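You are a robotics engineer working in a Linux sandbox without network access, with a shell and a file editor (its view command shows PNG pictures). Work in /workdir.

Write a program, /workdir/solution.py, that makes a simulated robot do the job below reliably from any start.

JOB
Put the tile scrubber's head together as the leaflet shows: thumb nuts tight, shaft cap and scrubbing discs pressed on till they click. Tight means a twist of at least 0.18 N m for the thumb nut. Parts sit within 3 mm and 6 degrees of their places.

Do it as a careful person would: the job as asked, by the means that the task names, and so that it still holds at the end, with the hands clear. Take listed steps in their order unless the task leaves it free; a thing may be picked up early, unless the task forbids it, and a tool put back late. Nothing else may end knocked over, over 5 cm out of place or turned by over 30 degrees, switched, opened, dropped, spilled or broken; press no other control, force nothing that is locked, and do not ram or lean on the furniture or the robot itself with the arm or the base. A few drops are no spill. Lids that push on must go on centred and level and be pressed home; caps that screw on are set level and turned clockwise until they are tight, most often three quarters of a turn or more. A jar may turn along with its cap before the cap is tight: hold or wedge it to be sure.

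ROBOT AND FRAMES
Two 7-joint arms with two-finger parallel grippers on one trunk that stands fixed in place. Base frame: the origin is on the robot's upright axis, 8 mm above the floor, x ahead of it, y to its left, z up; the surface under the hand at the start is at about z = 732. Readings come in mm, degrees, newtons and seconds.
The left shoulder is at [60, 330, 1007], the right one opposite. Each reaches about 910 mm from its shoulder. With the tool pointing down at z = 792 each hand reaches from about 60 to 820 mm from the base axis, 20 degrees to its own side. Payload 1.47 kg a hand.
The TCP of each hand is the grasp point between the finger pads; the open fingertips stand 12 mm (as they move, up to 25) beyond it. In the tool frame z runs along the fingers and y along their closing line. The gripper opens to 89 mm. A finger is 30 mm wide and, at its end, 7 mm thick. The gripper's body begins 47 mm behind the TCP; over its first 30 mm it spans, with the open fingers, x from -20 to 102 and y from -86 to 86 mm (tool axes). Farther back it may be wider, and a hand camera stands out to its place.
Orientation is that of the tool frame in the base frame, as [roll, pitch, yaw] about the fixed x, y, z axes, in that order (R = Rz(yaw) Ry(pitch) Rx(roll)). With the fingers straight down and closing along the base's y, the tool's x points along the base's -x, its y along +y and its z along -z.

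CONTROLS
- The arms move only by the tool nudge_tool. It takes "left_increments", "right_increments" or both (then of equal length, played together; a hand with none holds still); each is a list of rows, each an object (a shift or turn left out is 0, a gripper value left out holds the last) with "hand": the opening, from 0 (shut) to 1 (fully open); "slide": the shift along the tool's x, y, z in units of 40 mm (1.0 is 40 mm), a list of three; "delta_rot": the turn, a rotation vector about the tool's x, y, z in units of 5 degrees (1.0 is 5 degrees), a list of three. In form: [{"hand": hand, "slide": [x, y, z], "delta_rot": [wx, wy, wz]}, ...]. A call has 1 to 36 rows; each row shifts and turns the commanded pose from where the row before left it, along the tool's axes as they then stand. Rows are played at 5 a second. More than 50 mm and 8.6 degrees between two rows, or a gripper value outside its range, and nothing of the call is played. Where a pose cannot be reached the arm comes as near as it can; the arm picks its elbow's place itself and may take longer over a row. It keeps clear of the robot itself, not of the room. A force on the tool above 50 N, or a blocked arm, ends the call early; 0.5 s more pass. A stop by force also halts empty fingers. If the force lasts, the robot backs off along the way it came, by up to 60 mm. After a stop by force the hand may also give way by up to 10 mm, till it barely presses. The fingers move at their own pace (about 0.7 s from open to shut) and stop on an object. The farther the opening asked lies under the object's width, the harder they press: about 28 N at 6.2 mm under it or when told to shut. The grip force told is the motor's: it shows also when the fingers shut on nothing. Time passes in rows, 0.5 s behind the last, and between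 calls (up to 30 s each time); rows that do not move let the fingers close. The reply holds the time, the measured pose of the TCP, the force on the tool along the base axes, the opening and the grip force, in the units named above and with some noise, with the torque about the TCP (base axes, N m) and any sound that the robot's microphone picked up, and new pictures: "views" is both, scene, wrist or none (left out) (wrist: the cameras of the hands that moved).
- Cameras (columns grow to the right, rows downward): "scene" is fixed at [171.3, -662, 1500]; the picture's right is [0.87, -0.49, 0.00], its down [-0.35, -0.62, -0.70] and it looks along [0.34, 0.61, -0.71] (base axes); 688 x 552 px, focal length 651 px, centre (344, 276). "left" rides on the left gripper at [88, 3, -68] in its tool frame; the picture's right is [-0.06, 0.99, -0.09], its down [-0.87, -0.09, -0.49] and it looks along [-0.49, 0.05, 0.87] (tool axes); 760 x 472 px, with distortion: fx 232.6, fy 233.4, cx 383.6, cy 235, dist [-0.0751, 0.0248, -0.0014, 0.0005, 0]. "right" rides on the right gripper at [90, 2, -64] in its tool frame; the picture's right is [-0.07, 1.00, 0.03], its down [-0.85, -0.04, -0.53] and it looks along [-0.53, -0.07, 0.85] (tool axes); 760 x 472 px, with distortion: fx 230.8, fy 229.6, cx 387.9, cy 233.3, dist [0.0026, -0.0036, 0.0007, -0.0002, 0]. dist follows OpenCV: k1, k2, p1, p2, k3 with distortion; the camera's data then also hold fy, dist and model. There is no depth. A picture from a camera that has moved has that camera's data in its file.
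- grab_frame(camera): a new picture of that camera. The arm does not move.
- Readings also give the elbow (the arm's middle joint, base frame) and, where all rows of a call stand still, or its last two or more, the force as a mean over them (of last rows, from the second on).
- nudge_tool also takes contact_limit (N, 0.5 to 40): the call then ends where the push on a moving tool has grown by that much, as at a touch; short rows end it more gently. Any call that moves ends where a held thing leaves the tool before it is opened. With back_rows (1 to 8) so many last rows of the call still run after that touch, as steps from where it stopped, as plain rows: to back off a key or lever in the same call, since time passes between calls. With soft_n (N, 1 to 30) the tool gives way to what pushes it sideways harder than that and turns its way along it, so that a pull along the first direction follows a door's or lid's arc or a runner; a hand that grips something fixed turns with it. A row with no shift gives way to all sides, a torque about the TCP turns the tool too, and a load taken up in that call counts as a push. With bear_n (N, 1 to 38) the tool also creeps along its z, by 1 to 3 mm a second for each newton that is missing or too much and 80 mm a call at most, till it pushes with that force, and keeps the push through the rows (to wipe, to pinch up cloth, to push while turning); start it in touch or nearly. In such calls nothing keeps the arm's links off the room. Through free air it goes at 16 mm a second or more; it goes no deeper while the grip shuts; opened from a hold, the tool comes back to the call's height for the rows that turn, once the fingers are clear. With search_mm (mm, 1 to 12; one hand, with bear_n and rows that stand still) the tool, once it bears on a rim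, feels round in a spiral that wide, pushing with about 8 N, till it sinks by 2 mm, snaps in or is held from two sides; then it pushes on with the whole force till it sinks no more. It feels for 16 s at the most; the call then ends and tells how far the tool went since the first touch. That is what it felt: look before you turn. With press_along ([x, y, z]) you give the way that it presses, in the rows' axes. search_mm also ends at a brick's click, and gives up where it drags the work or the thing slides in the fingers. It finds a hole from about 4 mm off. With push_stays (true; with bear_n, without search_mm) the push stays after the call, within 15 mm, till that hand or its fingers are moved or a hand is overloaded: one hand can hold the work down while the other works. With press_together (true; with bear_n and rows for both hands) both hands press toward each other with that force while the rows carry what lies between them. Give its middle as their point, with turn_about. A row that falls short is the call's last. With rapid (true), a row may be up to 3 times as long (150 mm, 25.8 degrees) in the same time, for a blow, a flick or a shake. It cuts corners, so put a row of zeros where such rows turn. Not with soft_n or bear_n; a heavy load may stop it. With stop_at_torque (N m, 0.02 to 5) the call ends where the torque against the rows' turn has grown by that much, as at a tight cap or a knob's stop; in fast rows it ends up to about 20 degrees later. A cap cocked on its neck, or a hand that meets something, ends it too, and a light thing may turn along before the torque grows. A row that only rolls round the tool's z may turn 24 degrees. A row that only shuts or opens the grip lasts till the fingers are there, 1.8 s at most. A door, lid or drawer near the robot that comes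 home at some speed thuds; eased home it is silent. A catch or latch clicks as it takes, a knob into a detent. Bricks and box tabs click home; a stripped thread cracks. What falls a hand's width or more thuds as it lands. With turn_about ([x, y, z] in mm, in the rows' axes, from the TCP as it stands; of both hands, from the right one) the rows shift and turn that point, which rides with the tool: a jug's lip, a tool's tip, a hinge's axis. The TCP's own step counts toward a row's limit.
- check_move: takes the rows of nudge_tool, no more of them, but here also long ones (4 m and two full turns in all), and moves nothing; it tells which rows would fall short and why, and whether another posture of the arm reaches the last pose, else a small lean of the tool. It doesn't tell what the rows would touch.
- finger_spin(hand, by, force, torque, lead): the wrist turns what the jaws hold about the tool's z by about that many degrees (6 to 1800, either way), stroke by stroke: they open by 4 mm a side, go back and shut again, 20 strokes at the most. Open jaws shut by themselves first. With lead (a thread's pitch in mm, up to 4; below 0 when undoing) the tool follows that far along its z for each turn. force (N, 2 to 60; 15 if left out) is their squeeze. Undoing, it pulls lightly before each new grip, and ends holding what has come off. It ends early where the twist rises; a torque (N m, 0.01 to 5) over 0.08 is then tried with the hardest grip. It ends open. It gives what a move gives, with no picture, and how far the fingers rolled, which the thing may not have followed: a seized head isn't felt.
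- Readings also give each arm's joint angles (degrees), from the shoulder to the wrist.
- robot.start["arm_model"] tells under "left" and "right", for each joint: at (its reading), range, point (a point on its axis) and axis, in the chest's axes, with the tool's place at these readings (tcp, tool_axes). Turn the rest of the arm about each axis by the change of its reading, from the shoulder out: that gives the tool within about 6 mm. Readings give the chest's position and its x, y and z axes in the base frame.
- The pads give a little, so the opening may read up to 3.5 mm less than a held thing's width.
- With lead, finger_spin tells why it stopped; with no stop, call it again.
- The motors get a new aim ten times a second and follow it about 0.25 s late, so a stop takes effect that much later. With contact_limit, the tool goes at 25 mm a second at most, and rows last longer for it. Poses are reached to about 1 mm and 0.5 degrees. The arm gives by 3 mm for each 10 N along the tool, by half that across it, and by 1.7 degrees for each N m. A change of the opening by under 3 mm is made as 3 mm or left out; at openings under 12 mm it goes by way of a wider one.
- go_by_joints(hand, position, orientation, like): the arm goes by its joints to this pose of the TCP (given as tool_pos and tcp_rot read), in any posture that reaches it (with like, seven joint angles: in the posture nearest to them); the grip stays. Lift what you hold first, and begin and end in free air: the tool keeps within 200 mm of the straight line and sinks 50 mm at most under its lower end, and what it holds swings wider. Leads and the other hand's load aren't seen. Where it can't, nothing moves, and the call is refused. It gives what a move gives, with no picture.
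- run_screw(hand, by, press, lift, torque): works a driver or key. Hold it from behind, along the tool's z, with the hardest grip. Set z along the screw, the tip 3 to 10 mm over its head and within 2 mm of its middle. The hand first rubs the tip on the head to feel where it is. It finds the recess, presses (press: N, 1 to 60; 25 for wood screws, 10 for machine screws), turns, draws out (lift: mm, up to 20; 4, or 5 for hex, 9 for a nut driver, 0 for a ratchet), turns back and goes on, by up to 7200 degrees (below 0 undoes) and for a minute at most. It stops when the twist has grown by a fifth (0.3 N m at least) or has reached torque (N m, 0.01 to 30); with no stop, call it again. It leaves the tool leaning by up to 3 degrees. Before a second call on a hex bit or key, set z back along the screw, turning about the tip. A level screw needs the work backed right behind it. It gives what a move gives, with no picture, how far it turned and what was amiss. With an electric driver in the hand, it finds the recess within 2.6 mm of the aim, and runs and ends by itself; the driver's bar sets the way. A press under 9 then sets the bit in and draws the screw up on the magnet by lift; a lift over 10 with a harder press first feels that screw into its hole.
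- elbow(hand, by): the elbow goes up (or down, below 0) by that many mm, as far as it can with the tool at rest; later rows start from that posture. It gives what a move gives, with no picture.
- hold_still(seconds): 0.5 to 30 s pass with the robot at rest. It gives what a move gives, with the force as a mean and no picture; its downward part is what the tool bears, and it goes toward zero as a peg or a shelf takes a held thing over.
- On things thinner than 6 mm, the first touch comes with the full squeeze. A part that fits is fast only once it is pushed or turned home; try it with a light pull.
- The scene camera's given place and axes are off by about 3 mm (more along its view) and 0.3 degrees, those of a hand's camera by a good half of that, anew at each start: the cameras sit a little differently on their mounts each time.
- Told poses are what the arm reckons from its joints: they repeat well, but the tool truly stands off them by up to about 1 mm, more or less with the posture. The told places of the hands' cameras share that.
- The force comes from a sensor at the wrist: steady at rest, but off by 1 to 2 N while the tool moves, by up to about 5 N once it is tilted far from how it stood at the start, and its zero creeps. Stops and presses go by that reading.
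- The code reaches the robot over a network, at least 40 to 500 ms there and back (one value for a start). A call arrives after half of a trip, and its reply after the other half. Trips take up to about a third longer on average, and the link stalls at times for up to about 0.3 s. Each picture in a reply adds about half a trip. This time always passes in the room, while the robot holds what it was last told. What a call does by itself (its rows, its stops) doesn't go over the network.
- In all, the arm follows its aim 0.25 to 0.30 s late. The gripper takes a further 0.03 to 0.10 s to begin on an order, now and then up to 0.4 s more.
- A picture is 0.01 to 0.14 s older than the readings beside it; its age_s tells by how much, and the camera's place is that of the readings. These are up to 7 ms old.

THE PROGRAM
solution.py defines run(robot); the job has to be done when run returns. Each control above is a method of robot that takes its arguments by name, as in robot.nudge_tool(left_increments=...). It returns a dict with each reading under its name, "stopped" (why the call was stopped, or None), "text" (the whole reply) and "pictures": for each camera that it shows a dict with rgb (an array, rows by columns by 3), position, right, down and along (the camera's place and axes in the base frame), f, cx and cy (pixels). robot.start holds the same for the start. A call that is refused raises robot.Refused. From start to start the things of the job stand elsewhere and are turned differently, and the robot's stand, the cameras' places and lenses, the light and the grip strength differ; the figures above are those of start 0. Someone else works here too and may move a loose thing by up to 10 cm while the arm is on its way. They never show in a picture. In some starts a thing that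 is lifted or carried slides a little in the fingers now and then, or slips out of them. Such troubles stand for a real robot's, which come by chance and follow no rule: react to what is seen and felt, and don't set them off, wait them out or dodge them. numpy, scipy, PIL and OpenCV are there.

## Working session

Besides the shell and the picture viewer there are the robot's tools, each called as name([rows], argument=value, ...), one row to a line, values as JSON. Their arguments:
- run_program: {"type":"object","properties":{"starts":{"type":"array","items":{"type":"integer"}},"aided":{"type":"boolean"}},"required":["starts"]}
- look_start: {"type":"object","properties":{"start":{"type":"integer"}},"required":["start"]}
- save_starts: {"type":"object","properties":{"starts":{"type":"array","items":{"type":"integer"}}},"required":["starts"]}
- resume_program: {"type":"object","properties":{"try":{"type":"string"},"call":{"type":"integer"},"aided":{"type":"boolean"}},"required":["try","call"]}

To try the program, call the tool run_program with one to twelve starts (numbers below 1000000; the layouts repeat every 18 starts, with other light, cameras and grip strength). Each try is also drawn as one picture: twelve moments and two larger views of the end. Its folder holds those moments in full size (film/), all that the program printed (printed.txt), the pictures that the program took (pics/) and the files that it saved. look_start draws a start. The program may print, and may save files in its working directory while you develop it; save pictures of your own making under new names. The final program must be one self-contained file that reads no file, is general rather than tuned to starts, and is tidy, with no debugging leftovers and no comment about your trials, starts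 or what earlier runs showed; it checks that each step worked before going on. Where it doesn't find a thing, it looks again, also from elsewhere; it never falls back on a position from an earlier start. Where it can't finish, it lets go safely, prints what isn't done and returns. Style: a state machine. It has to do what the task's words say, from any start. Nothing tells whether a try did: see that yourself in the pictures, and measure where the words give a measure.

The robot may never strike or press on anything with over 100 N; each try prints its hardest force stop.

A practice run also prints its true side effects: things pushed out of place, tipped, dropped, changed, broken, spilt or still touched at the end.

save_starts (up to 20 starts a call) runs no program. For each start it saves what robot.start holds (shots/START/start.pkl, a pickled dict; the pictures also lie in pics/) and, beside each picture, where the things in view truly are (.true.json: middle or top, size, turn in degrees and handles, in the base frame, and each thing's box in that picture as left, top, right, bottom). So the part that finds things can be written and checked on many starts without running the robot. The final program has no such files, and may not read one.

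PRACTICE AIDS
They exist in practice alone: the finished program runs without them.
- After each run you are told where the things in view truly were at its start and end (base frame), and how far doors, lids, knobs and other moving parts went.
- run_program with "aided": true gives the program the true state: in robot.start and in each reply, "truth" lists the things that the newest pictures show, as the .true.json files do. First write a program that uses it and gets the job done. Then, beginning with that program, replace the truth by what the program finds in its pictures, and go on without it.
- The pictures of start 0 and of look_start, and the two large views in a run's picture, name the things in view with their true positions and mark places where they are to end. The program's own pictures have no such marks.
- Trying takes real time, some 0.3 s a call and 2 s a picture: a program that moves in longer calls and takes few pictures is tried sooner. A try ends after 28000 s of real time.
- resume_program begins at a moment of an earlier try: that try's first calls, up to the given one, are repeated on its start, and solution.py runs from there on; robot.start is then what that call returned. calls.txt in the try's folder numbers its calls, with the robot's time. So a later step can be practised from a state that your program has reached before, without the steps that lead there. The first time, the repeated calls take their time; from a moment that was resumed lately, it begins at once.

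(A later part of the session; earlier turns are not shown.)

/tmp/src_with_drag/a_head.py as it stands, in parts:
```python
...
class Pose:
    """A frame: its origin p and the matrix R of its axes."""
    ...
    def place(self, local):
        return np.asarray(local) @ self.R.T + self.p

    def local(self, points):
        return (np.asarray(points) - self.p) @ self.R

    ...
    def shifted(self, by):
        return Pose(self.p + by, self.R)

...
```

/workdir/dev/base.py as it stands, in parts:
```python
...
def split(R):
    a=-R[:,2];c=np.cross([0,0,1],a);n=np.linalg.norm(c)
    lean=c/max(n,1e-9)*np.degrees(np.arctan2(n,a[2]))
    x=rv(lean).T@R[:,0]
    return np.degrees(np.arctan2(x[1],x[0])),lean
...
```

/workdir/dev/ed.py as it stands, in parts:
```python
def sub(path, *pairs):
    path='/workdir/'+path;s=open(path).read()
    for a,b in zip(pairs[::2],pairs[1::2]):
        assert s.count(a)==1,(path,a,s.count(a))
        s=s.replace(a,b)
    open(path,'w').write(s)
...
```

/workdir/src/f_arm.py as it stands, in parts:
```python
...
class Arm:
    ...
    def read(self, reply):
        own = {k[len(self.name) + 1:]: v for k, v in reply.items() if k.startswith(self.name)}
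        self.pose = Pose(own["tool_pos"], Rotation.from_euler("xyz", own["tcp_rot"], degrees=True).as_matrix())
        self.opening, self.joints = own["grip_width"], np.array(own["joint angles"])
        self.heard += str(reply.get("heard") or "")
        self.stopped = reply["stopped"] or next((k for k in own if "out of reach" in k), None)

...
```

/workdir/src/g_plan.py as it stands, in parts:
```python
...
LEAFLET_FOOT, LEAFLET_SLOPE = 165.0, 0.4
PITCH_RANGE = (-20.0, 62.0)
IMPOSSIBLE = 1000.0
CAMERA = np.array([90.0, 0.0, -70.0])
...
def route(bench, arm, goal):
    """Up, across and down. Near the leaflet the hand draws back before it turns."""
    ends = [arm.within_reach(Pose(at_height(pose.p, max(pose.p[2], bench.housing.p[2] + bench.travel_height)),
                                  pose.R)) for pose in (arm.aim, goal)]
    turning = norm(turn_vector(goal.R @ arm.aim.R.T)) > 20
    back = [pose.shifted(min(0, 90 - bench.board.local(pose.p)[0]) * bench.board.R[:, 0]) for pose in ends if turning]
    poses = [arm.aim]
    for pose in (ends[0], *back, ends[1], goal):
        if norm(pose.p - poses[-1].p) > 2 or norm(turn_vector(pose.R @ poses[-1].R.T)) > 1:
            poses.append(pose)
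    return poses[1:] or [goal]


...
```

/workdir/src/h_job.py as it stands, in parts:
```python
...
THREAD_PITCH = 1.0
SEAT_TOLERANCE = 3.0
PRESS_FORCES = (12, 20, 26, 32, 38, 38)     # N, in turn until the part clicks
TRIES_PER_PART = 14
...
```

```bash
cd /workdir && cat src/e_scene.py
```

```text
# ---------------------------------------------------------------------------------------------
# The bench: the housing in its stops, the board under it and the parts round it
# ---------------------------------------------------------------------------------------------

BOARD_MIDDLE, BOARD_HALF_SIZE, BOARD_THICKNESS = np.array([-15.5, 0.0]), np.array([159.5, 390.5]), 12.0
MAT_CORNERS = [np.append(BOARD_MIDDLE + way * (BOARD_HALF_SIZE - 2), 0)
               for way in ((1, 1), (1, -1), (-1, -1), (-1, 1))]
MAT = Shape([(np.linspace(a, b, 60), np.tile(unit(b - a), (60, 1)))
             for a, b in zip(MAT_CORNERS, np.roll(MAT_CORNERS, 1, 0))], period=360)
LABEL = np.array(list(itertools.product((-165, -157), (-52, 52), [0])))
FIXTURE = [(0, 0, 86, 0, 54), (0, 0, 68, 0, 71), (97, 0, 19, 0, 38), (120, 0, 20, 0, 38)] + [
    (x, side * y, radius, 0, 33) for x, y, radius in ((102, 24, 12), (-39, 83, 8)) for side in (1, -1)]
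BOWL = [(0, 0, 68, -12, 8), (0, 0, 75, 8, 17), (0, 0, 83, 17, FLOOR_HEIGHT)] + [
    (x, y, 3.3, FLOOR_HEIGHT, RIM_HEIGHT) for x, y, _ in circle(RIM_RADIUS - 1.5, 0, count=90)[0]]
FIXTURE_IN_DETAIL = [*BOWL, *FIXTURE[2:], *HOUSING.smooth]
LANDMARKS = [*map(rims, FIXTURE), *(circle(5, 0, corner)[0] for corner in MAT_CORNERS), LABEL]

SEARCH_MARGIN = 70.0
UPRIGHT, LEANING, TIPPED = (0,), (0, 16, 25, 38), (0, 16, 25, 38, 52, 66, 80, 90, 104, 130, 160, 180)
SEARCH_PASSES = ((21, (COVER, DISC, GEAR), UPRIGHT), (21, (DISC, GEAR), LEANING),
                 (7, (PINION, BUSH, NUT, CAP), UPRIGHT), (7, (PINION, BUSH, NUT, CAP), TIPPED),
                 (21, (DISC, GEAR), TIPPED))
GONE, FAIR_FIT, GOOD_FIT, SURE_FIT = 0.18, 0.33, 0.46, 0.52     # scores of a fit


def attitudes(shape, tilts, spin):
    """Ways in which a shape may lie, with bearings counted from spin."""
    for tilt in tilts:
        count = max(1, 4 * int(np.ceil(5 * np.sin(np.radians(tilt)) - 0.01)))
        for angle in spin + np.arange(count) * 360 / count:
            yield from spun(shape, Pose(np.zeros(3), turn(tilt * toward(angle))), 3)


def best_views(views, p, count=4):
    worth = [float(view.worth(p)) for view in views]
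    return [views[k] for k in np.argsort(worth)[::-1][:count] if worth[k] > max(0.1, 0.25 * max(worth))]


def colour_matches(part, views):
    """Whether the part's warmth, and its brightness against the pictures', suit its kind."""
    values = []
    for view in views:
        body = part.middle + 0.8 * (part.hull - part.middle)
        tones = view.tones[(view.footprint([body]) & view.clear) > 0]
        if len(tones):
            red, green, blue = np.percentile(tones, 70, axis=0)
            values.append((red / blue, green / np.median(view.tones[::8, ::8, 1])))
    warmth, brightness = np.mean(values, 0) if values else (0, 0)
    return {"brass": warmth > 1.27, "black": warmth < 1.27 and brightness < 1.15,
            "pale": warmth < 1.27 and brightness > 0.75}[part.kind.colour]


def measure(kind, guesses, views, free):
    """The part that fits best. Its score is high only if its outline shows on all sides."""
    pose, share = best_fit(kind.shape, guesses, views, free)
    part, weakest = Part(kind, pose), []
    for view in views:
        _, uv, normals = view.outline(kind.shape, pose)
        if len(uv) > 12:
            offsets, weights = view.nearest_edges(uv, normals, 2)
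            sides = bearing((uv - view.project(part.middle)).T) // 60
            hits = weights * np.exp(-(offsets / 1.5) ** 2)
            weakest.append(np.mean(sorted(hits[sides == side].mean() for side in set(sides))[:2]))
    in_sight = min(1, 2 * np.mean([view.sees(part.hull) for view in views] or 0))
    part.score = float(in_sight * np.cbrt(share * np.mean(weakest) ** 2)) if weakest else 0.0
    return part


def gap_to(obstacles, points):
    """The least gap between the points and the obstacles; a gap in height counts threefold."""
    aside = level_distance(points[..., None, :], obstacles) - obstacles[:, 2]
    return np.maximum(aside, 3 * (points[..., 2:] - obstacles[:, 3])).min((-1, -2), initial=np.inf)


def disc_of_offsets(radius, step):
    steps = np.arange(-(radius // step), radius // step + 1) * step
    offsets = ground_grid(steps, steps, 0).reshape(-1, 3)
    return offsets[norm(offsets) <= radius]


def best_of(kind, found, views, free):
    """The part that fits best, from pairs of a rough score and a pose."""
    guesses = [pose for _, pose in sorted(found, key=lambda f: -f[0])[:16]]
    if kind is COVER:
        guesses += [fit(SEARCH_SHAPES[kind], guess, views, free, (14, 10, 7, 5))[0] for guess in guesses]
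        guesses = spun(kind.shape, best_fit(SEARCH_SHAPES[kind], guesses, views, free)[0], 24)
    return measure(kind, guesses, views, free)


class Bench:
    """What is known of the housing and of the parts, loose and fitted."""

    def __init__(self, housing):
        self.housing = self.board = housing
        self.loose, self.fitted = [], []
        self.left_from, self.mirages = [], []   # where parts have gone from, and where a closer look found none

    def beyond_board(self, points):
        """Level distance from the board, below zero on it."""
        beyond = np.abs(self.board.local(points)[..., :2] - BOARD_MIDDLE) - BOARD_HALF_SIZE
        return np.maximum(beyond[..., 0], beyond[..., 1])

    def ground(self, points, margin=0.0):
        return self.housing.p[2] - BOARD_THICKNESS * (self.beyond_board(points) > margin)

    def supports(self, part):
        """Whether the part can rest where it is seen."""
        if self.place_under(part) is not None:
            return part.score > GOOD_FIT
        hull, others = part.hull, Shape(RIM_EDGES, rough=self.solids())
        rests = min(hull[:, 2] - self.ground(hull, 3)) < 4 or gap_to(self.obstacles(), hull) < 12
        return rests and min(hull[:, 2] - self.ground(hull, -5)) > -7 and not others.contains(part.middle)

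    def vacant(self, p, radius):
        return all(level_distance(p, part.middle) > max(radius, part.kind.shape.radius) for part in self.loose)

    def missing(self, kind):
        return len(kind.places) - sum(part.kind is kind for part in self.loose + self.fitted)

    def cells(self, step, margin):
        half = BOARD_HALF_SIZE + margin
        xs, ys = (np.arange(a, b, step) for a, b in zip(BOARD_MIDDLE - half, BOARD_MIDDLE + half))
        return self.board.place(ground_grid(xs, ys, 0))

    def unexplained(self, views, size):
        """Places where edges of all directions crowd that belong to no known thing, the strongest first."""
        known = [*map(self.housing.place, LANDMARKS), *(part.hull for part in self.loose + self.fitted)]
        cells = self.cells(2.0, SEARCH_MARGIN)
        cells[..., 2] = ndimage.gaussian_filter(self.ground(cells), 8) + min(size, 16)
        total, weight = 0.0, 0.05
        for view in views:
            free = view.clear > cv2.dilate(view.footprint(known), np.ones((5, 5), np.uint8))
            grain = sample(cv2.blur(np.dstack([view.grain, free]) * free[..., None], (3, 3)), view.project(cells))
            grain = cv2.GaussianBlur(grain, (0, 0), size / 2)
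            worth = view.worth(cells)
            total += worth * (grain[..., 2] - norm(grain[..., :2]))
            weight += worth * (grain[..., 3] + 0.1)
        crowd = total / weight
        peaks = (crowd == ndimage.maximum_filter(crowd, size + 2)) & (crowd > 0.09)
        return cells[peaks][np.argsort(-crowd[peaks])]

    def identify(self, kind, near, views, tilts):
        """The best fit of this kind lying on the ground near this place, tilted by about one of tilts."""
        shape, views = SEARCH_SHAPES.get(kind, kind.shape), best_views(views, near)
        offsets = disc_of_offsets(9 + shape.radius / 2, 1.5)
        found = []
        for attitude in attitudes(shape, tilts, self.board.spin):
            pose = attitude.shifted(near - attitude.place(shape.middle))
            hull = pose.place(shape.hull[::2]) + offsets[:, None]
            shifts = offsets + np.max(self.ground(hull, -2) - hull[..., 2], 1)[:, None] * UP
            scores = sum(view.agreement(shape, pose, shifts) for view in views[:3]) + np.zeros(len(shifts))
            found.append((scores.max(), pose.shifted(shifts[np.argmax(scores)])))
        return best_of(kind, found, views, ON_GROUND if tilts == UPRIGHT else FREE)

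    def identify_aloft(self, kind, near, views, tilts):
        """As identify, for a part up to 40 mm over this place: one view gives its bearing, the others its range."""
        shape, views = SEARCH_SHAPES.get(kind, kind.shape), best_views(views, near + 20 * UP)
        offsets, rough, found = disc_of_offsets(26, 1.5), [], []
        if not views:
            return Part(kind, Pose(near), 0.0)
        patch = near + offsets[::7] + 8 * UP
        first = max(views, key=lambda view: view.sees(patch).mean() + unit(view.pose.p - near)[2])
        for attitude, rise in itertools.product(attitudes(shape, tilts, self.board.spin), (0, 12, 24, 36)):
            pose = attitude.shifted(near + rise * UP - at_height(attitude.place(shape.middle),
                                                                 attitude.place(shape.hull)[:, 2].min()))
            scores = first.agreement(shape, pose, offsets)
            rough.append((scores.max(), pose.shifted(offsets[np.argmax(scores)])))
        for _, pose in sorted(rough, key=lambda f: -f[0])[:60]:
            shifts = np.arange(-9, 10)[:, None] * unit(pose.place(shape.middle) - first.pose.p)
            scores = sum(view.agreement(shape, pose, shifts) for view in views)
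            found.append((scores.max(), pose.shifted(shifts[np.argmax(scores)])))
        return best_of(kind, found, views, FREE)

    def hunt(self, kind, near, views, least=FAIR_FIT):
        """Look for a missing part on the ground and on top of other things, from this place outward."""
        fits = [part for part in self.search(views, least=SURE_FIT) if part.kind is kind or part.score > GOOD_FIT]
        obstacles, tiles = self.obstacles(), []
        deck = NUT.seat if any(part.kind is COVER for part in self.fitted) else FLOOR_HEIGHT
        for offset in sorted(disc_of_offsets(175, 50 if kind is COVER else 35), key=norm):
            tile = at_height(near + offset, self.housing.p[2] + 2)
            if level_distance(tile, self.housing.p) < RIM_RADIUS + 18:
                tiles.append(tile + deck * UP)
            elif norm(offset) < 100 + kind.shape.radius and gap_to(obstacles, tile[None]) < 10 + kind.shape.radius:
                tiles.append(tile)
        for tilts, tile in itertools.product(((0, 7, 12), LEANING[1:], TIPPED[len(LEANING):]), tiles):
            if self.missing(kind) and (kind is not COVER or tilts[0] < 30):
                fits.append(self.identify_aloft(kind, tile, views, tilts))
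                self.admit(fits[-1:], views, SURE_FIT, aloft=True)
        note("hunted", len(fits), *[(round(f.score, 2), round(f.pose.tilt), self.housing.local(f.middle).round()) for f in sorted(fits, key=lambda f: -f.score)[:4]])  #D
        self.admit(fits, views, least, aloft=True)

    def search(self, views, passes=SEARCH_PASSES, least=GOOD_FIT):
        """Add to the loose parts those missing ones that the views show well. Returns the doubtful ones."""
        doubtful = []
        for size, kinds, tilts in passes:
            if not any(map(self.missing, kinds)):
                continue
            count = sum(map(self.missing, LEAFLET_ORDER)) + (10 if tilts == UPRIGHT else 3)
            for near in self.unexplained(views, size)[:count]:
                fits = [self.identify(kind, near, views, tilts) for kind in kinds
                        if self.missing(kind) and self.vacant(near, 0)]
                self.admit(fits, views, least)
                doubtful += fits
        return [part for part in doubtful if self.vacant(part.middle, part.kind.shape.radius)]

    def admit(self, parts, views, least, aloft=False):
        for part in sorted(parts, key=lambda part: -part.score):
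            apart = aloft or self.vacant(part.middle, part.kind.shape.radius)
            doubt = 0.08 * sum(norm(part.middle - p) < 12 for p in self.mirages)
            if (part.score > least + doubt and self.missing(part.kind) and apart and self.supports(part)
                    and colour_matches(part, best_views(views, part.middle))):
                part.pose = self.way_up(part, best_views(views, part.middle))
                self.loose.append(part)

    def above_ground(self, shape, pose):
        hull = pose.place(shape.hull)
        return pose.shifted(max(0, *(self.ground(hull, -5) - hull[:, 2])) * UP)

    def way_up(self, part, views):
        """The part's pose. A cap or a nut looks much alike both ways up: the way that explains more edges wins."""
        shape = part.kind.shape

        def explained(guess):
            guesses = scattered(self.above_ground(shape, guess), 2)
            pose, share = best_fit(shape, guesses, views, ON_GROUND)
            return (share - FAIR_FIT) * sum(len(view.outline(shape, pose)[0]) for view in views), pose

        if part.kind in (CAP, NUT) and self.place_under(part) is None:
            over = self.above_ground(shape, part.pose @ Pose(2 * shape.middle, turn([180, 0, 0])))
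            edges, flipped = explained(fit(shape, over, views)[0] if part.pose.tilt > 7 else over)
            note("way up", part.kind.name, part.pose.tilt, explained(part.pose)[0], edges)  #D
            if edges > explained(part.pose)[0]:
                return flipped
        return self.above_ground(shape, part.pose)

    def refresh(self, view, near):
        """Follow the loose parts round this place, and look for those that have gone."""
        for part in list(self.loose):
            if level_distance(part.middle, near) < 150 and view.sees(part.hull).mean() > 0.7:
                score = measure(part.kind, scattered(part.pose, 2), [view], ON_GROUND).score
                if score < (FAIR_FIT if self.stands_on_board(part) else GONE):
                    note("gone", part.kind.name, self.housing.local(part.middle), score)  #D
                    self.loose.remove(part)
                    self.left_from.append(part.middle)
        if any(level_distance(p, near) < 150 for p in self.left_from):
            self.search([view], [step for step in SEARCH_PASSES if step[2] == UPRIGHT])

    def audit(self, kind, views):
        """Count as missing those fitted parts of this kind whose places show bare."""
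        for part in [part for part in self.fitted if part.kind is kind]:
            clear = [view for view in best_views(views, part.middle) if view.sees(part.hull).mean() > 0.45]
            if clear: note("audit", part.kind.name, len(clear), measure(part.kind, spun(part.kind.shape, part.pose), clear, ON_GROUND).score)  #D
            if clear and measure(kind, spun(kind.shape, part.pose), clear, ON_GROUND).score < GONE:
                self.fitted.remove(part)

    def free_places(self, kind):
        return [place for place in self.housing.place(kind.places)
                if all(part.kind is not kind or level_distance(part.pose.p, place) > 10 for part in self.fitted)]

    def place_under(self, part):
        """The free place on whose pin this part sits, if any."""
        for place in self.free_places(part.kind):
            off = part.pose.p - place
            if part.pose.tilt < 7 and norm(off[:2]) < 5 and part.kind.seat - 5 < off[2] < part.kind.pin_top:
                return place
        return None

    @property
    def travel_height(self):
        """High enough for the fingers to pass a part that has fallen onto the housing."""
        kind = next(filter(self.free_places, LEAFLET_ORDER), DISC)
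        return 165.0 if kind in (COVER, DISC) else 140.0

    @property
    def carry_height(self):
        """Of a carried part over the board: low, unless another part is unaccounted for."""
        return 42.0 if sum(map(self.missing, LEAFLET_ORDER)) > 1 else 16.0

    def stands_on_board(self, part):
        return part.pose.tilt < 7 and abs(part.pose.p[2] - self.housing.p[2]) < 4

    def out_from_under(self, part):
        """The level shift that takes a part out from under the housing's overhang, if it has rolled there."""
        under = RIM_RADIUS + 5 - level_distance(part.hull, self.housing.p).min()
        low = part.middle[2] - self.housing.p[2] < FLOOR_HEIGHT
        return low * max(0, under) * toward(bearing(part.middle - self.housing.p))

    def follow_housing(self, view):
        """Measure the housing again, with what is fitted to it: it has some play in its stops."""
        edges, smooth, rough = [(HOUSING.points, HOUSING.tangents)], list(HOUSING.smooth), []
        for part in self.fitted:
            shape, (x, y, z) = part.kind.shape, self.housing.local(part.pose.p)
            smooth += list(shape.smooth + [x, y, 0, z, z])
            rough += list(shape.solids + [x, y, 0, z, z])
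            if shape.period:
                edges += [circle(radius, z + top, np.array([x, y, 0])) for _, _, radius, _, top in shape.smooth]
            else:
                edges.append((shape.points + [x, y, z], shape.tangents))
        assembly, to_beat = Shape(edges, smooth, rough, HOUSING.period), FAIR_FIT
        for offsets, spins in ((disc_of_offsets(3, 2), (0, 2.5, -2.5)), (disc_of_offsets(10, 3), range(-9, 10, 3))):
            guesses = [self.housing @ standing(offset, spin) for offset in offsets for spin in spins]
            housing, share = best_fit(assembly, guesses, [view], ON_GROUND)
            note("housing", share, housing.p - self.housing.p, housing.spin - self.housing.spin)  #D
            if share > to_beat:
                self.move_housing(housing)
            if share > GOOD_FIT:
                break
            to_beat = max(share, FAIR_FIT) + 0.07

    def move_housing(self, pose):
        for part in self.fitted:
            part.pose = pose @ self.housing.inverse() @ part.pose
        self.housing = pose

    def solids(self, apart_from=()):
        """Upright cylinders (x, y, radius, foot, top) round the housing and the parts, in the base frame."""
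        level = self.housing.p[2]
        found = [(*self.housing.place([x, y, 0])[:2], radius, level + foot, level + top)
                 for x, y, radius, foot, top in FIXTURE_IN_DETAIL]
        for part in self.loose + self.fitted:
            for solid in part.kind.shape.solids if part not in apart_from else []:
                hull = part.pose.place(rims(solid))
                middle = hull.mean(0)
                foot = min(hull[:, 2].min(), level + FLOOR_HEIGHT)
                found.append((*middle[:2], level_distance(hull, middle).max(), foot, hull[:, 2].max()))
        return np.array(found)

    def obstacles(self, apart_from=()):
        """The same as (x, y, radius, top), for a hand that comes from above."""
        return np.delete(self.solids(apart_from), 3, axis=1)

    def blockers(self):
        """The housing and what is fitted to it, as a shape in the base frame."""
        return Shape(RIM_EDGES, rough=self.solids(apart_from=self.loose))
```

```bash
cd /workdir && ls runs | tail -30; grep -h "screwed" runs/02[0-9]*/printed.txt runs/02[0-9]*/*.log runs/02[0-9]*/log* 2>/dev/null | head -5; ls runs/$(ls runs | tail -1) | head -20
```

```text
025_start131
025_start132
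025_start133
025_start134
025_start135
026_start125
027_start136
027_start137
027_start138
027_start139
027_start140
027_start141
027_start142
027_start143
027_start144
027_start145
027_start146
027_start147
028_start10157
028_start11158
028_start1148
028_start12159
028_start2149
028_start3150
028_start4151
028_start5152
028_start6153
028_start7154
028_start8155
028_start9156
# screwed True 0.28
# screwed True 0.18
# screwed True 0.35
# screwed True -0.23
# screwed True -0.23
calls.txt
film
film.png
log.txt
pics
printed.txt
s0020_survey.pkl
s0040_approach.pkl
s0040_choose.pkl
s0045_pick.pkl
s0050_align.pkl
s0056_insert.pkl
s0058_fasten.pkl
s0058_verify.pkl
s0062_approach.pkl
s0062_choose.pkl
s0062_record.pkl
s0067_pick.pkl
s0072_align.pkl
s0082_insert.pkl
```

```bash
cd /workdir && cat src/f_arm.py src/b_shapes.py; cat dev/spy.py
```

```text
# ---------------------------------------------------------------------------------------------
# The arms
# ---------------------------------------------------------------------------------------------

FINGERS_DOWN = np.diag([1.0, -1.0, -1.0])
FULL_OPENING, FULL_STRETCH = 89.0, 640.0


class Trouble(Exception):
    """A step did not go as planned."""


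def tool_pose(p, heading, lean=np.zeros(3)):
    """Fingers down, the camera's side toward heading, then leant by a level rotation vector."""
    return Pose(p, turn(lean) @ turn(UP * heading) @ FINGERS_DOWN)


def pitched(p, heading, pitch):
    """Fingers down, then swung toward the camera's side by pitch, which lifts the camera."""
    return tool_pose(p, heading, pitch * toward(heading - 90))


def heading_and_lean(tool):
    flipped = Pose(tool.p, tool.R @ FINGERS_DOWN)
    return flipped.spin, lean_to(flipped.axis)


def rows_through(poses):
    steps = [a.inverse() @ b for a, b in zip(poses, poses[1:])]
    return [{"slide": (step.p / 40).tolist(), "delta_rot": (turn_vector(step.R) / 5).tolist()} for step in steps]


class Arm:
    """One arm, moved by absolute poses."""

    def __init__(self, robot, name):
        self.robot, self.name = robot, name
        self.side = 1 if name == "left" else -1
        start = robot.start
        self.shoulder = np.add(start["chest position"], [60, 330 * self.side, 0])
        self.rest = np.array([350.0, 430.0 * self.side, 1010.0])
        self.mount, self.board_level, self.parked, self.heard = np.zeros(6), None, False, ""
        self.read(start)
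        self.aim = self.pose

    def read(self, reply):
        own = {k[len(self.name) + 1:]: v for k, v in reply.items() if k.startswith(self.name)}
        self.pose = Pose(own["tool_pos"], Rotation.from_euler("xyz", own["tcp_rot"], degrees=True).as_matrix())
        self.opening, self.joints = own["grip_width"], np.array(own["joint angles"])
        self.heard += str(reply.get("heard") or "")
        self.stopped = reply["stopped"] or next((k for k in own if "out of reach" in k), None)

    def call(self, control, **arguments):
        """Run a control that moves the arm by itself."""
        self.read(getattr(self.robot, control)(hand=self.name, **arguments))
        self.aim = self.pose

    @property
    def contorted(self):
        """Whether the elbow has wandered aside or the wrist has folded over."""
        return abs(self.joints[2]) > 25 or self.joints[5] < 20

    def park(self):
        """Go to the rest place at the side, which also gives the elbow its usual place again."""
        if not self.parked:
            self.call("go_by_joints", position=self.rest.tolist(), orientation=[180, 0, 90 * self.side],
                      like=[-19, -20, 0, 120, 0, 80, 71])
            self.parked = not self.stopped

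    def play(self, rows, **options):
        self.parked = False
        self.read(self.robot.nudge_tool(**{self.name + "_increments": rows}, **options))

    def outward(self, p):
        return bearing(p - self.shoulder)

    def stretch(self, tool):
        """Distance from the shoulder to the wrist with the tool at this pose."""
        flange = tool.place([0, 0, -247.0]) - self.shoulder
        along = flange @ tool.axis
        return np.hypot(norm(flange - along * tool.axis) - 76, along)

    def within_reach(self, tool):
        while self.stretch(tool) > FULL_STRETCH:
            tool = tool.shifted(-2 * toward(self.outward(tool.p)))
        return tool

    def wrist_angle(self, tool):
        return wrap(heading_and_lean(tool)[0] - self.outward(tool.p))

    def way(self, goals, stride=45.0, swing=8.0):
        """Poses in short steps from the aim through the goals; a long turn goes the way that the wrist allows."""
        poses, wrist = [self.aim], self.side * self.joints[6]
        for start, goal in zip([self.aim, *goals], goals):
            (heading, lean), (end_heading, end_lean) = heading_and_lean(start), heading_and_lean(goal)
            wrist += wrap(self.wrist_angle(start) - wrist) + self.outward(start.p) - self.outward(goal.p)
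            sweep = wrap(end_heading - heading)
            if abs(sweep) > 25 or level_distance(start.p, goal.p) > 80:
                sweep = wrap(wrist + sweep) - wrist
            wrist += sweep
            turning = abs(sweep) + norm(end_lean - lean)
            count = np.ceil(max(norm(goal.p - start.p) / stride, turning / swing, 1) - 0.01)
            poses += [tool_pose(start.p + share * (goal.p - start.p), heading + share * sweep,
                                lean + share * (end_lean - lean)) for share in np.arange(1, count + 1) / count]
        return poses

    def can_follow(self, goals):
        poses = self.way(goals)
        rows = rows_through([poses[int(k)] for k in np.linspace(0, len(poses) - 1, min(len(poses), 24))])
        return "every row is in reach" in self.robot.check_move(**{self.name + "_increments": rows})["text"]

    def move(self, *goals, opening=None, stride=45.0, **options):
        """Go straight from goal to goal. Returns whether the arm got to the last without a stop."""
        rows = rows_through(self.way(goals, stride))
        if opening is not None:
            rows[0]["hand"] = opening / FULL_OPENING
        for first in range(0, len(rows), 36):
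            self.play(rows[first:first + 36], **options)
            if self.stopped:
                break
        miss = self.miss(goals[-1])
        self.aim = self.pose if self.stopped or norm(miss[:3]) > 4 else goals[-1].changed(-0.3 * miss)
        return not self.stopped

    def go(self, *goals, **options):
        if not self.move(*goals, **options):
            raise Trouble(f"the {self.name} arm was stopped: {self.stopped}")

    def miss(self, goal):
        return np.concatenate([goal.p - self.pose.p, turn_vector(goal.R @ self.pose.R.T)])

    def settle(self, goal, tolerance=0.3, tries=5):
        """Trim the aim until the fingertips stand where they would with the tool at goal."""
        tips = [0, 0, 25.0]
        for _ in range(tries):
            miss = self.miss(goal)
            if level_distance(goal.place(tips), self.pose.place(tips)) < tolerance and abs(miss[2]) < 0.8 \
                    and norm(miss[3:]) < 0.5:
                break
            self.shift(0.6 * miss)

    def shift(self, change, **options):
        """Move the aim by a step as in Pose.changed, keeping any trim."""
        return self.move(self.aim.changed(np.concatenate([change, np.zeros(6 - len(change))])), **options)

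    def set_opening(self, opening):
        self.play([{"hand": opening / FULL_OPENING}])

    def wait(self, seconds):
        self.read(self.robot.hold_still(seconds=seconds))

    def bear(self, force, rows=5, **options):
        """Creep along the fingers until they push with this force."""
        self.play([{}] * rows, bear_n=force, **options)
        self.aim = self.pose

    def roll(self, angle, rows, **options):
        """Turn about the fingers, clockwise from above."""
        self.play([{"delta_rot": [0, 0, angle / rows / 5]}] * rows, **options)
        self.aim = self.pose

    def look(self):
        picture = self.robot.grab_frame(camera=self.name)["pictures"][self.name]
        return View(picture, self.mount, self.pose, self.opening)


# ---------------------------------------------------------------------------------------------
# The parts: z runs along a part's axis, from its underside
# ---------------------------------------------------------------------------------------------

AXLE_CIRCLE, STUD_CIRCLE, RIM_RADIUS, RIM_HEIGHT, FLOOR_HEIGHT = 42.0, 64.0, 81.75, 54.0, 34.0
CENTRE = np.zeros((1, 3))
AXLES = AXLE_CIRCLE * toward(np.array([0.0, 120.0, 240.0]))
STUDS = STUD_CIRCLE * toward(np.array([60.0, 180.0, 300.0]))


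def circle(radius, z, centre=np.zeros(3), count=None):
    angles = np.linspace(0, 360, count or int(8 * np.sqrt(radius)), endpoint=False)
    return centre + radius * toward(angles) + z * UP, toward(angles + 90)


def rims(solid):
    """Points round the foot and the top of an upright cylinder (x, y, radius, foot, top)."""
    x, y, radius, foot, top = solid
    return np.vstack([circle(radius, z, np.array([x, y, 0.0]))[0] for z in (foot, top)])


def teeth(count, z, flank):
    """Edge points of a gear's face; flank lists (radius, half width) along a tooth."""
    points, tangents = [], []
    for k, side, (a, b) in itertools.product(range(count), (1, -1), zip(flank, flank[1:])):
        a, b = (turn(UP * 360 * k / count) @ [r, side * w, z] for r, w in (a, b))
        points.append((a + b) / 2)
        tangents.append(unit(b - a))
    return np.array(points), np.array(tangents)


class Shape:
    """Edges, and upright cylinders (x, y, radius, foot, top) that hide them.

    Smooth cylinders also show their two sides as edges. period is the least turn about the axis
    after which the shape looks the same, None for a round one.
    """

    def __init__(self, edges, smooth=(), rough=(), period=None):
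        self.points = np.vstack([e[0] for e in edges])
        self.tangents = np.vstack([e[1] for e in edges])
        self.smooth = np.array(smooth, float).reshape(-1, 5)
        self.solids = np.array([*smooth, *rough], float).reshape(-1, 5)
        self.period = period
        self.hull = np.vstack([self.points[:1]] + [rims(solid) for solid in self.solids])
        self.radius, self.height = norm(self.hull[:, :2]).max(), self.hull[:, 2].max()
        self.middle = UP * self.height / 2

    def contains(self, p):
        radius, foot, top = self.solids[:, 2:].T
        return np.any((level_distance(p, self.solids) < radius) & (foot < p[2]) & (p[2] < top))

    def hides(self, points, eye, margin=-0.15):
        ray = (eye - points)[:, None]
        offset = points[:, None, :2] - self.solids[:, :2]
        radius, foot, top = self.solids[:, 2:].T
        a = np.sum(ray[..., :2] ** 2, -1) + 1e-9
        b = np.sum(offset * ray[..., :2], -1)
        root = np.sqrt(np.maximum(b * b - a * (np.sum(offset ** 2, -1) - (radius + margin) ** 2), 0))
        ends = (np.array([foot - margin, top + margin])[:, None] - points[:, 2:]) / (ray[..., 2] + 1e-9)
        enters = np.maximum(np.maximum((-b - root) / a, ends.min(0)), 0)
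        return np.any(enters < np.minimum((-b + root) / a, ends.max(0)), 1)

    def edges_seen_from(self, eye):
        points, tangents = [self.points], [self.tangents]
        for x, y, radius, foot, top in self.smooth:
            away = eye - [x, y, 0]
            spread = np.degrees(np.arccos(min(1.0, radius / max(norm(away[:2]), 1e-6))))
            count = int((top - foot) * norm(unit(away)[:2]) / 1.8) if spread > 40 else 0
            heights = foot + (top - foot) * (np.arange(count)[:, None] + 0.5) / max(count, 1)
            for side in (1, -1):
                points.append([x, y, 0] + radius * toward(bearing(away) + side * spread) + heights * UP)
                tangents.append(np.tile(UP, (count, 1)))
        points, tangents = np.vstack(points), np.vstack(tangents)
        seen = ~self.hides(points, eye)
        return points[seen], tangents[seen]


RIM_EDGES = [circle(RIM_RADIUS, RIM_HEIGHT, count=90), circle(RIM_RADIUS - 4, RIM_HEIGHT, count=90)]
RIM = Shape(RIM_EDGES)
HOUSING = Shape(
    RIM_EDGES + [circle(4, 65.8), circle(7, 37)] + [circle(4, 58.8, c) for c in AXLES]
    + [circle(7.1, 54, c) for c in STUDS] + [circle(3, 70, c) for c in STUDS],
    smooth=[(0, 0, 3.9, 37, 66)] + [(x, y, 3.9, 38, 59) for x, y, _ in AXLES]
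    + [(x, y, 7.1, 40, 54) for x, y, _ in STUDS] + [(x, y, 3, 54, 70) for x, y, _ in STUDS],
    period=120)
PINION_FLANK = [(11.5, 1.73), (13.2, 1.87), (15, 2.02), (17.5, 0.72)]
GEAR_FLANK = [(23.5, 2.4), (26.5, 2.15), (29.5, 0.9)]


@dataclass(eq=False)
class Kind:
    """A kind of part. Heights on the housing count from the board, those on the part from its underside."""
    name: str
    colour: str
    places: np.ndarray
    seat: float         # height of its underside when it is home
    pin_top: float      # height at which it meets what it goes onto
    width: float        # where it is gripped
    tip_height: float   # how far down the fingertips reach on it
    shape: Shape


PINION = Kind("pinion", "brass", CENTRE, seat=37, pin_top=67, width=16, tip_height=13.5, shape=Shape(
    [circle(7.7, 22), circle(4.1, 22), circle(4.2, 0), teeth(10, 12, PINION_FLANK), teeth(10, 0, PINION_FLANK)],
    smooth=[(0, 0, 8, 12, 21.5)], rough=[(0, 0, 17.6, 0, 12)], period=36))
CAP = Kind("shaft cap", "black", CENTRE, seat=59, pin_top=67, width=16, tip_height=2, shape=Shape(
    [circle(7.1, 12), circle(8, 0), circle(4.8, 0)], smooth=[(0, 0, 8, 0, 11)]))
BUSH = Kind("bush", "brass", AXLES, seat=34, pin_top=60, width=14, tip_height=8, shape=Shape(
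    [circle(6.2, 22), circle(4.1, 22), circle(11, 3), circle(11, 0), circle(4.2, 0)],
    smooth=[(0, 0, 7, 3, 21), (0, 0, 11, 0, 3)]))
GEAR = Kind("gear", "pale", AXLES, seat=37, pin_top=56, width=20.6, tip_height=19, shape=Shape(
    [circle(10.2, 33), circle(7.3, 0), teeth(18, 12, GEAR_FLANK), teeth(18, 0, GEAR_FLANK)],
    smooth=[(0, 0, 10.3, 12, 33)], rough=[(0, 0, 29.6, 0, 12)], period=20))
COVER = Kind("cover", "black", CENTRE, seat=54, pin_top=71, width=24.5, tip_height=6, shape=Shape(
    [circle(82, 4, count=90), circle(12, 23)] + [circle(11.7, 4, c) for c in AXLES]
    + [circle(3.6, 4, c) for c in STUDS], smooth=[(0, 0, 12, 4, 23), (0, 0, 82, 0, 4)], period=120))
NUT = Kind("thumb nut", "pale", STUDS, seat=58, pin_top=71, width=25, tip_height=5, shape=Shape(
    [circle(12.3, 16, count=37), circle(3.1, 16), circle(12.4, 5), circle(8, 0), circle(3.15, 0)],
    smooth=[(0, 0, 12.4, 5, 16), (0, 0, 8, 0, 5)]))
DISC = Kind("scrubbing disc", "pale", AXLES, seat=60, pin_top=71, width=55.6, tip_height=3, shape=Shape(
    [circle(27.75, 0), circle(27.75, 13.5)] + [circle(2.3, 31, 25 * toward(15.0 * k), count=5) for k in range(24)],
    smooth=[(0, 0, 27.75, 0, 13.5)], rough=[(0, 0, 26, 13.5, 31)], period=15))
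SEARCH_SHAPES = {
    NUT: Shape([(NUT.shape.points, NUT.shape.tangents), (circle(12.4, 10.5, count=60)[0], np.tile(UP, (60, 1)))],
               NUT.shape.smooth),
    COVER: Shape([circle(82, 4, count=90), circle(12, 23)], COVER.shape.smooth)}
LEAFLET_ORDER = (PINION, CAP, BUSH, GEAR, COVER, NUT, DISC)


@dataclass(eq=False)
class Part:
    kind: Kind
    pose: Pose
    score: float = 1.0

    @property
    def middle(self):
        return self.pose.place(self.kind.shape.middle)

    @property
    def hull(self):
        return self.pose.place(self.kind.shape.hull)


import pickle, time
class Spy:
    def __init__(s,robot):
        s.r=robot;s.start=robot.start;s.Refused=robot.Refused;s.n=0;s.truth=robot.start.get('truth');s.last=robot.start;s.f=open('log.txt','w');s.t0=time.time();s.meta={}
    def __getattr__(s,name):
        def f(**kw):
            try: r=getattr(s.r,name)(**kw)
            except s.Refused as e:
                s.f.write(f'REFUSED {name} {e}\n');s.f.flush();raise
            s.n+=1
            if name=='grab_frame':
                s.truth=r.get('truth')
                pic=r['pictures'][kw['camera']]
                pickle.dump({'pic':{k:v for k,v in pic.items() if k!='rgb'},'png':cv2.imencode('.png',pic['rgb'])[1],'cam':kw['camera'],'truth':s.truth,'meta':dict(s.meta),'last':{k:v for k,v in s.last.items() if k not in('pictures','truth')}},open(f'v{s.n:04d}.pkl','wb'))
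                s.f.write(f"{s.n} pic {kw['camera']}\n")
            elif name=='check_move': s.f.write(f"{s.n} check {r['text'][:400]!r}\n")
            else:
                s.last=r;h=kw.get('hand') or ('left' if 'left_increments' in kw else 'right')
                std=('tool_pos','tcp_rot','contact_force','wrist_torque','grip_width','finger_force','joint angles','elbow','mean force')
                ex={k:(v[:220] if k=='stopped' else v) for k,v in r.items() if v and not(k.split('_',1)[-1] in std or 'allow' in k or k.startswith('chest') or k.startswith('stopped ') or k in('t','text','pictures','truth'))}
                a={k:(len(v) if k.endswith('increments') else round(v,2) if isinstance(v,float) else v) for k,v in kw.items() if k not in('hand','position','orientation','like')}
                a=' '.join(f"{'n' if k.endswith('ments') else k}={v}" for k,v in a.items())
                s.f.write(f"{s.n} t{r['t']} {name[:6]} {h[0]} {a} P{r[h+'_tool_pos']} R{r[h+'_tcp_rot']} F{r[h+'_contact_force']} Tz{r[h+'_wrist_torque'][2]} w{r[h+'_grip_width']} {ex or ''} |J{[int(j) for j in r[h+'_joint angles']]} T{r[h+'_wrist_torque']} g{r[h+'_finger_force']} rt{time.time()-s.t0:.0f}\n".replace(', ',','))
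            s.f.flush();return r
        return f
    def note(s,*a):
        s.f.write('# '+' '.join(str(np.round(x,2)) if isinstance(x,(float,np.ndarray)) else str(x) for x in a)+'\n');s.f.flush()
SPY=[None]
np.set_printoptions(precision=2,suppress=True,linewidth=200)
def spy(robot):
    SPY[0]=Spy(robot);return SPY[0]
def note(*a):
    if SPY[0] is None: return
    SPY[0].note(*a)
    if a[0]=='STATE':
        import sys
        job=sys._getframe(1).f_locals['self'];S=SPY[0]
        S.meta={x.name:x.mount for x in job.arms};S.meta['tag']=a[1]
        P=lambda p:None if p is None else (p.p,p.R)
        Q=lambda q:None if q is None else (LEAFLET_ORDER.index(q.kind),P(q.pose),q.score)
        b=job.bench
        if b:
            st=dict(state=a[1],arm=job.arms.index(job.arm),arms=[(x.mount,x.board_level,x.parked,P(x.aim)) for x in job.arms],housing=P(b.housing),board=P(b.board),loose=[Q(q) for q in b.loose],fitted=[Q(q) for q in b.fitted],part=b.loose.index(job.part) if job.part in b.loose else Q(job.part),place=job.place,held=P(job.held),grasp=job.grasp and (P(job.grasp.tool),job.grasp.width,job.grasp.opening,job.grasp.pitch,job.grasp.square))
            S.meta['st']=st
            pickle.dump(st,open(f's{S.n:04d}_{a[1]}.pkl','wb'))
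def restore(job,st):
    P=lambda p:None if p is None else Pose(*p)
    Q=lambda q:None if q is None else Part(LEAFLET_ORDER[q[0]],P(q[1]),q[2])
    for x,(m,h,k,aim) in zip(job.arms,st['arms']): x.mount[:]=m;x.board_level=h[0][2] if isinstance(h,tuple) else h;x.parked=k;x.aim=P(aim)
    job.arm=job.arms[st['arm']];b=job.bench=Bench(P(st['housing']));b.board=P(st['board']);b.loose=[Q(q) for q in st['loose']];b.fitted=[Q(q) for q in st['fitted']]
    job.part=b.loose[st['part']] if isinstance(st['part'],int) else Q(st['part']);job.place=st['place'];job.held=P(st['held']);job.grasp=st['grasp'] and Grasp(P(st['grasp'][0]),*st['grasp'][1:])
    return getattr(job,st['state'])
def report(job):
    b=job.bench;note('FOUND',len(b.loose),'+',len(b.fitted),'missing',[k.name for k in LEAFLET_ORDER if b.missing(k)],'odd',[(p.kind.name,round(p.pose.tilt),round(p.score,2)) for p in b.loose if not b.stands_on_board(p)])
```

```bash
cd /workdir && python3 - <<'P'
import glob,re,numpy as np
S=[];Pp=[];V=[]
for f in sorted(glob.glob('runs/02[0-9]*/log.txt')):
    for l in open(f):
        if l.startswith('# screwed'):
            w=l.split();S.append((float(w[3]),w[2],f))
        if l.startswith('# pressed'):
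            w=l.split();Pp.append((float(w[-1]),'snap' in l,f))
        if l.startswith('# SEATED'):
            w=l.split();V.append((float(w[-2]),w[2],w[-3],f))
for n,L in (('screwed',S),('pressed',Pp),('seated',V)):
    L.sort();print(n,len(L),np.percentile([x[0] for x in L],[1,5,50,95,99]));print(*L[:4],sep='\n');print(*L[-10:],sep='\n')
print([s for s in S if s[1]!='True'])
P
```

```text
screwed 174 [-0.8434 -0.4035  0.215   1.13    2.0754]
(-2.16, 'True', 'runs/020_start106/log.txt')
(-1.15, 'True', 'runs/027_start138/log.txt')
(-0.73, 'True', 'runs/025_start133/log.txt')
(-0.73, 'True', 'runs/025_start133/log.txt')
(1.13, 'True', 'runs/028_start8155/log.txt')
(1.13, 'True', 'runs/028_start8155/log.txt')
(1.23, 'True', 'runs/028_start6153/log.txt')
(1.43, 'True', 'runs/022_start118/log.txt')
(1.73, 'True', 'runs/022_start118/log.txt')
(1.79, 'True', 'runs/022_start122/log.txt')
(1.97, 'True', 'runs/028_start12159/log.txt')
(2.07, 'True', 'runs/028_start12159/log.txt')
(2.09, 'True', 'runs/022_start122/log.txt')
(2.27, 'True', 'runs/028_start12159/log.txt')
pressed 232 [-1.0845 -0.6615  0.1     0.808   1.9956]
(-1.37, True, 'runs/020_start104/log.txt')
(-1.15, True, 'runs/020_start109/log.txt')
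(-1.1, True, 'runs/028_start5152/log.txt')
(-1.05, True, 'runs/027_start138/log.txt')
(0.85, True, 'runs/028_start1148/log.txt')
(0.86, True, 'runs/025_start133/log.txt')
(0.93, True, 'runs/027_start146/log.txt')
(1.03, True, 'runs/028_start8155/log.txt')
(1.63, True, 'runs/022_start118/log.txt')
(1.64, True, 'runs/025_start135/log.txt')
(1.83, True, 'runs/022_start118/log.txt')
(2.07, True, 'runs/028_start12159/log.txt')
(2.27, True, 'runs/028_start12159/log.txt')
(2.37, True, 'runs/028_start12159/log.txt')
seated 470 [-1.2786 -0.9855 -0.27    0.7455  1.3224]
(-3.04, 'bush', '0.56', 'runs/020_start111/log.txt')
(-2.03, 'gear', '0.72', 'runs/020_start106/log.txt')
(-1.74, 'cover', '0.44', 'runs/020_start104/log.txt')
(-1.55, 'bush', '0.47', 'runs/020_start103/log.txt')
(1.06, 'bush', '0.59', 'runs/028_start12159/log.txt')
(1.2, 'gear', '0.85', 'runs/028_start12159/log.txt')
(1.22, 'bush', '0.67', 'runs/022_start115/log.txt')
(1.24, 'bush', '0.5', 'runs/025_start130/log.txt')
(1.31, 'gear', '0.84', 'runs/022_start118/log.txt')
(1.35, 'bush', '0.57', 'runs/025_start131/log.txt')
(1.4, 'pinion', '0.78', 'runs/022_start122/log.txt')
(1.75, 'bush', '0.53', 'runs/028_start10157/log.txt')
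(1.87, 'pinion', '0.79', 'runs/028_start12159/log.txt')
(1.96, 'bush', '0.69', 'runs/028_start12159/log.txt')
[]
```

```bash
cd /workdir && cp -r src /tmp/src_028 && cp -r src dev/src_028 && python3 - <<'P'
exec(open('dev/ed.py').read())
sub('src/h_job.py', "SEAT_TOLERANCE = 3.0\n", "SEAT_TOLERANCE = 3.5                        # what the job allows, plus the error in measuring it\n")
sub('src/g_plan.py',
'''    """Up, across and down. Near the leaflet the hand draws back before it turns."""''',
'''    """Up, across and down. The hand turns only over the board, away from its edges and from the leaflet."""''',
'''    back = [pose.shifted(min(0, 90 - bench.board.local(pose.p)[0]) * bench.board.R[:, 0]) for pose in ends if turning]
''',
'''    inner = [Pose(bench.board.place(np.clip(bench.board.local(pose.p), *TURNING_ZONE)), pose.R)
             for pose in ends if turning]
''',
"(ends[0], *back, ends[1], goal)", "(ends[0], *inner, ends[1], goal)",
"PITCH_RANGE = (-20.0, 62.0)\n", "TURNING_ZONE = ([-135, -370, -np.inf], [90, 370, np.inf])\nPITCH_RANGE = (-20.0, 62.0)\n")
P
cat dev/ed.py; dev/mk; grep -n "STATE\|TROUBLE" runs/028_start7154/log.txt | sed -n 1,60p | tr '\n' ' '; ls runs/028_start7154/*.pkl | grep "/s0" | xargs -n1 basename | tr '\n' ' '
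```

```text
def sub(path, *pairs):
    path='/workdir/'+path;s=open(path).read()
    for a,b in zip(pairs[::2],pairs[1::2]):
        assert s.count(a)==1,(path,a,s.count(a))
        s=s.replace(a,b)
    open(path,'w').write(s)
def cut(path,a,b,new):
    path='/workdir/'+path;s=open(path).read();i=s.index(a);j=s.index(b,i) if b else len(s);open(path,'w').write(s[:i]+new+s[j:])
1756 solution.py
1:# STATE locate 24:# STATE survey 50:# STATE choose 52:# STATE approach 60:# STATE pick 69:# STATE align 81:# STATE insert 85:# STATE fasten 86:# STATE verify 93:# STATE record 94:# STATE choose 96:# STATE inspect 109:# STATE approach 117:# STATE pick 125:# STATE set_down 129:# TROUBLE the right arm was stopped: stopped in row 17 (right hand): the held thing left the tool; the commanded pose is now the measured one 130:# STATE recover 133:# STATE retrieve 145:# STATE choose 147:# STATE inspect 159:# TROUBLE the shaft cap is not where it was seen 160:# STATE recover 162:# STATE choose 163:# STATE survey 238:# STATE choose 240:# STATE inspect 254:# TROUBLE the shaft cap is not where it was seen 255:# STATE recover 257:# STATE choose 259:# STATE inspect 273:# TROUBLE the shaft cap is not where it was seen 274:# STATE recover 276:# STATE choose 278:# STATE inspect 291:# TROUBLE the shaft cap is not where it was seen 292:# STATE recover 294:# STATE choose 295:# STATE survey 371:# TROUBLE no shaft cap is in sight 372:# STATE recover 374:# STATE choose 375:# STATE survey 451:# TROUBLE no shaft cap is in sight 452:# STATE recover 454:# STATE choose 455:# STATE survey 491:# STATE choose 493:# STATE inspect 506:# TROUBLE the shaft cap is not where it was seen 507:# STATE finish s0020_survey.pkl s0040_approach.pkl s0040_choose.pkl s0045_pick.pkl s0050_align.pkl s0058_insert.pkl s0060_fasten.pkl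 s0060_verify.pkl s0064_choose.pkl s0064_inspect.pkl s0064_record.pkl s0074_approach.pkl s0079_pick.pkl s0084_set_down.pkl s0086_recover.pkl s0088_retrieve.pkl s0096_choose.pkl s0096_inspect.pkl s0105_recover.pkl s0106_choose.pkl s0106_survey.pkl s0174_choose.pkl s0174_inspect.pkl s0184_recover.pkl s0185_choose.pkl s0185_inspect.pkl s0195_recover.pkl s0196_choose.pkl s0196_inspect.pkl s0206_recover.pkl s0207_choose.pkl s0207_survey.pkl s0277_recover.pkl s0278_choose.pkl s0278_survey.pkl s0348_recover.pkl s0349_choose.pkl s0349_survey.pkl s0379_choose.pkl s0379_inspect.pkl s0389_finish.pkl 
```

```bash
cd /workdir && dev/mk runs/028_start7154/s0084_set_down.pkl && sed -n 82,87p runs/028_start7154/calls.txt | cut -c1-200
```

```text
1756 solution.py
82 164.4 s nudge_tool
83 165.5 s nudge_tool
84 166.9 s nudge_tool
85 167.9 s check_move
86 171.7 s nudge_tool
87 172.8 s nudge_tool
```

resume_program(try="028_start7154", call=84)

```text
start 7154: the program ran to its end; ended at 1331 s after 458 calls; force stops 0; side effects: none; picture: runs/029_start7154/film.png
truly, at the start (base frame, mm): brass pinion middle [462.0, 203.0, 760.0], turned 157.0 degrees; gear cover middle [649.0, -257.0, 761.0], turned 83.0 degrees; bronze bush middle [719.0, 168.0, 760.0], turned 99.0 degrees; nylon gear middle [464.0, -315.0, 766.0], turned 173.0 degrees; bronze bush middle [543.0, 259.0, 760.0], turned -100.0 degrees; nylon gear middle [567.0, -98.0, 766.0], turned 64.0 degrees; bronze bush middle [512.0, 134.0, 760.0], turned 158.0 degrees; nylon gear middle [681.0, -101.0, 766.0], turned 130.0 degrees; shaft cap middle [416.0, -132.0, 745.0], turned -31.0 degrees; thumb nut middle [764.0, 273.0, 750.0], turned 75.0 degrees; scrubbing disc middle [622.0, 271.0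, 765.0], turned 35.0 degrees; thumb nut middle [577.0, 138.0, 757.0], turned 74.0 degrees; scrubbing disc middle [558.0, 413.0, 765.0], turned -30.0 degrees; thumb nut middle [437.0, 394.0, 757.0], turned 36.0 degrees; scrubbing disc middle [494.0, 11.0, 765.0], turned -95.0 degrees; scrubber housing middle [648.0, 38.0, 785.0], turned -87.0 degrees
truly, at the end (base frame, mm): gear cover middle [620.0, 36.0, 815.0], turned 154.0 degrees; nylon gear middle [601.0, -2.0, 803.0], turned 147.0 degrees; thumb nut middle [655.0, -18.0, 815.0], turned -165.0 degrees; scrubbing disc middle [596.0, 71.0, 825.0], turned 16.0 degrees; thumb nut middle [556.0, 32.0, 815.0], turned 38.0 degrees; scrubbing disc middle [661.0, 39.0, 825.0], turned -73.0 degrees; thumb nut middle [648.0, 93.0, 815.0], turned 101.0 degrees; scrubbing disc middle [601.0, -2.0, 825.0], turned -76.0 degrees
set_down: the right arm was stopped: stopped in row 16 (right hand): the held thing left the tool; the commanded pose is now the measured one
```

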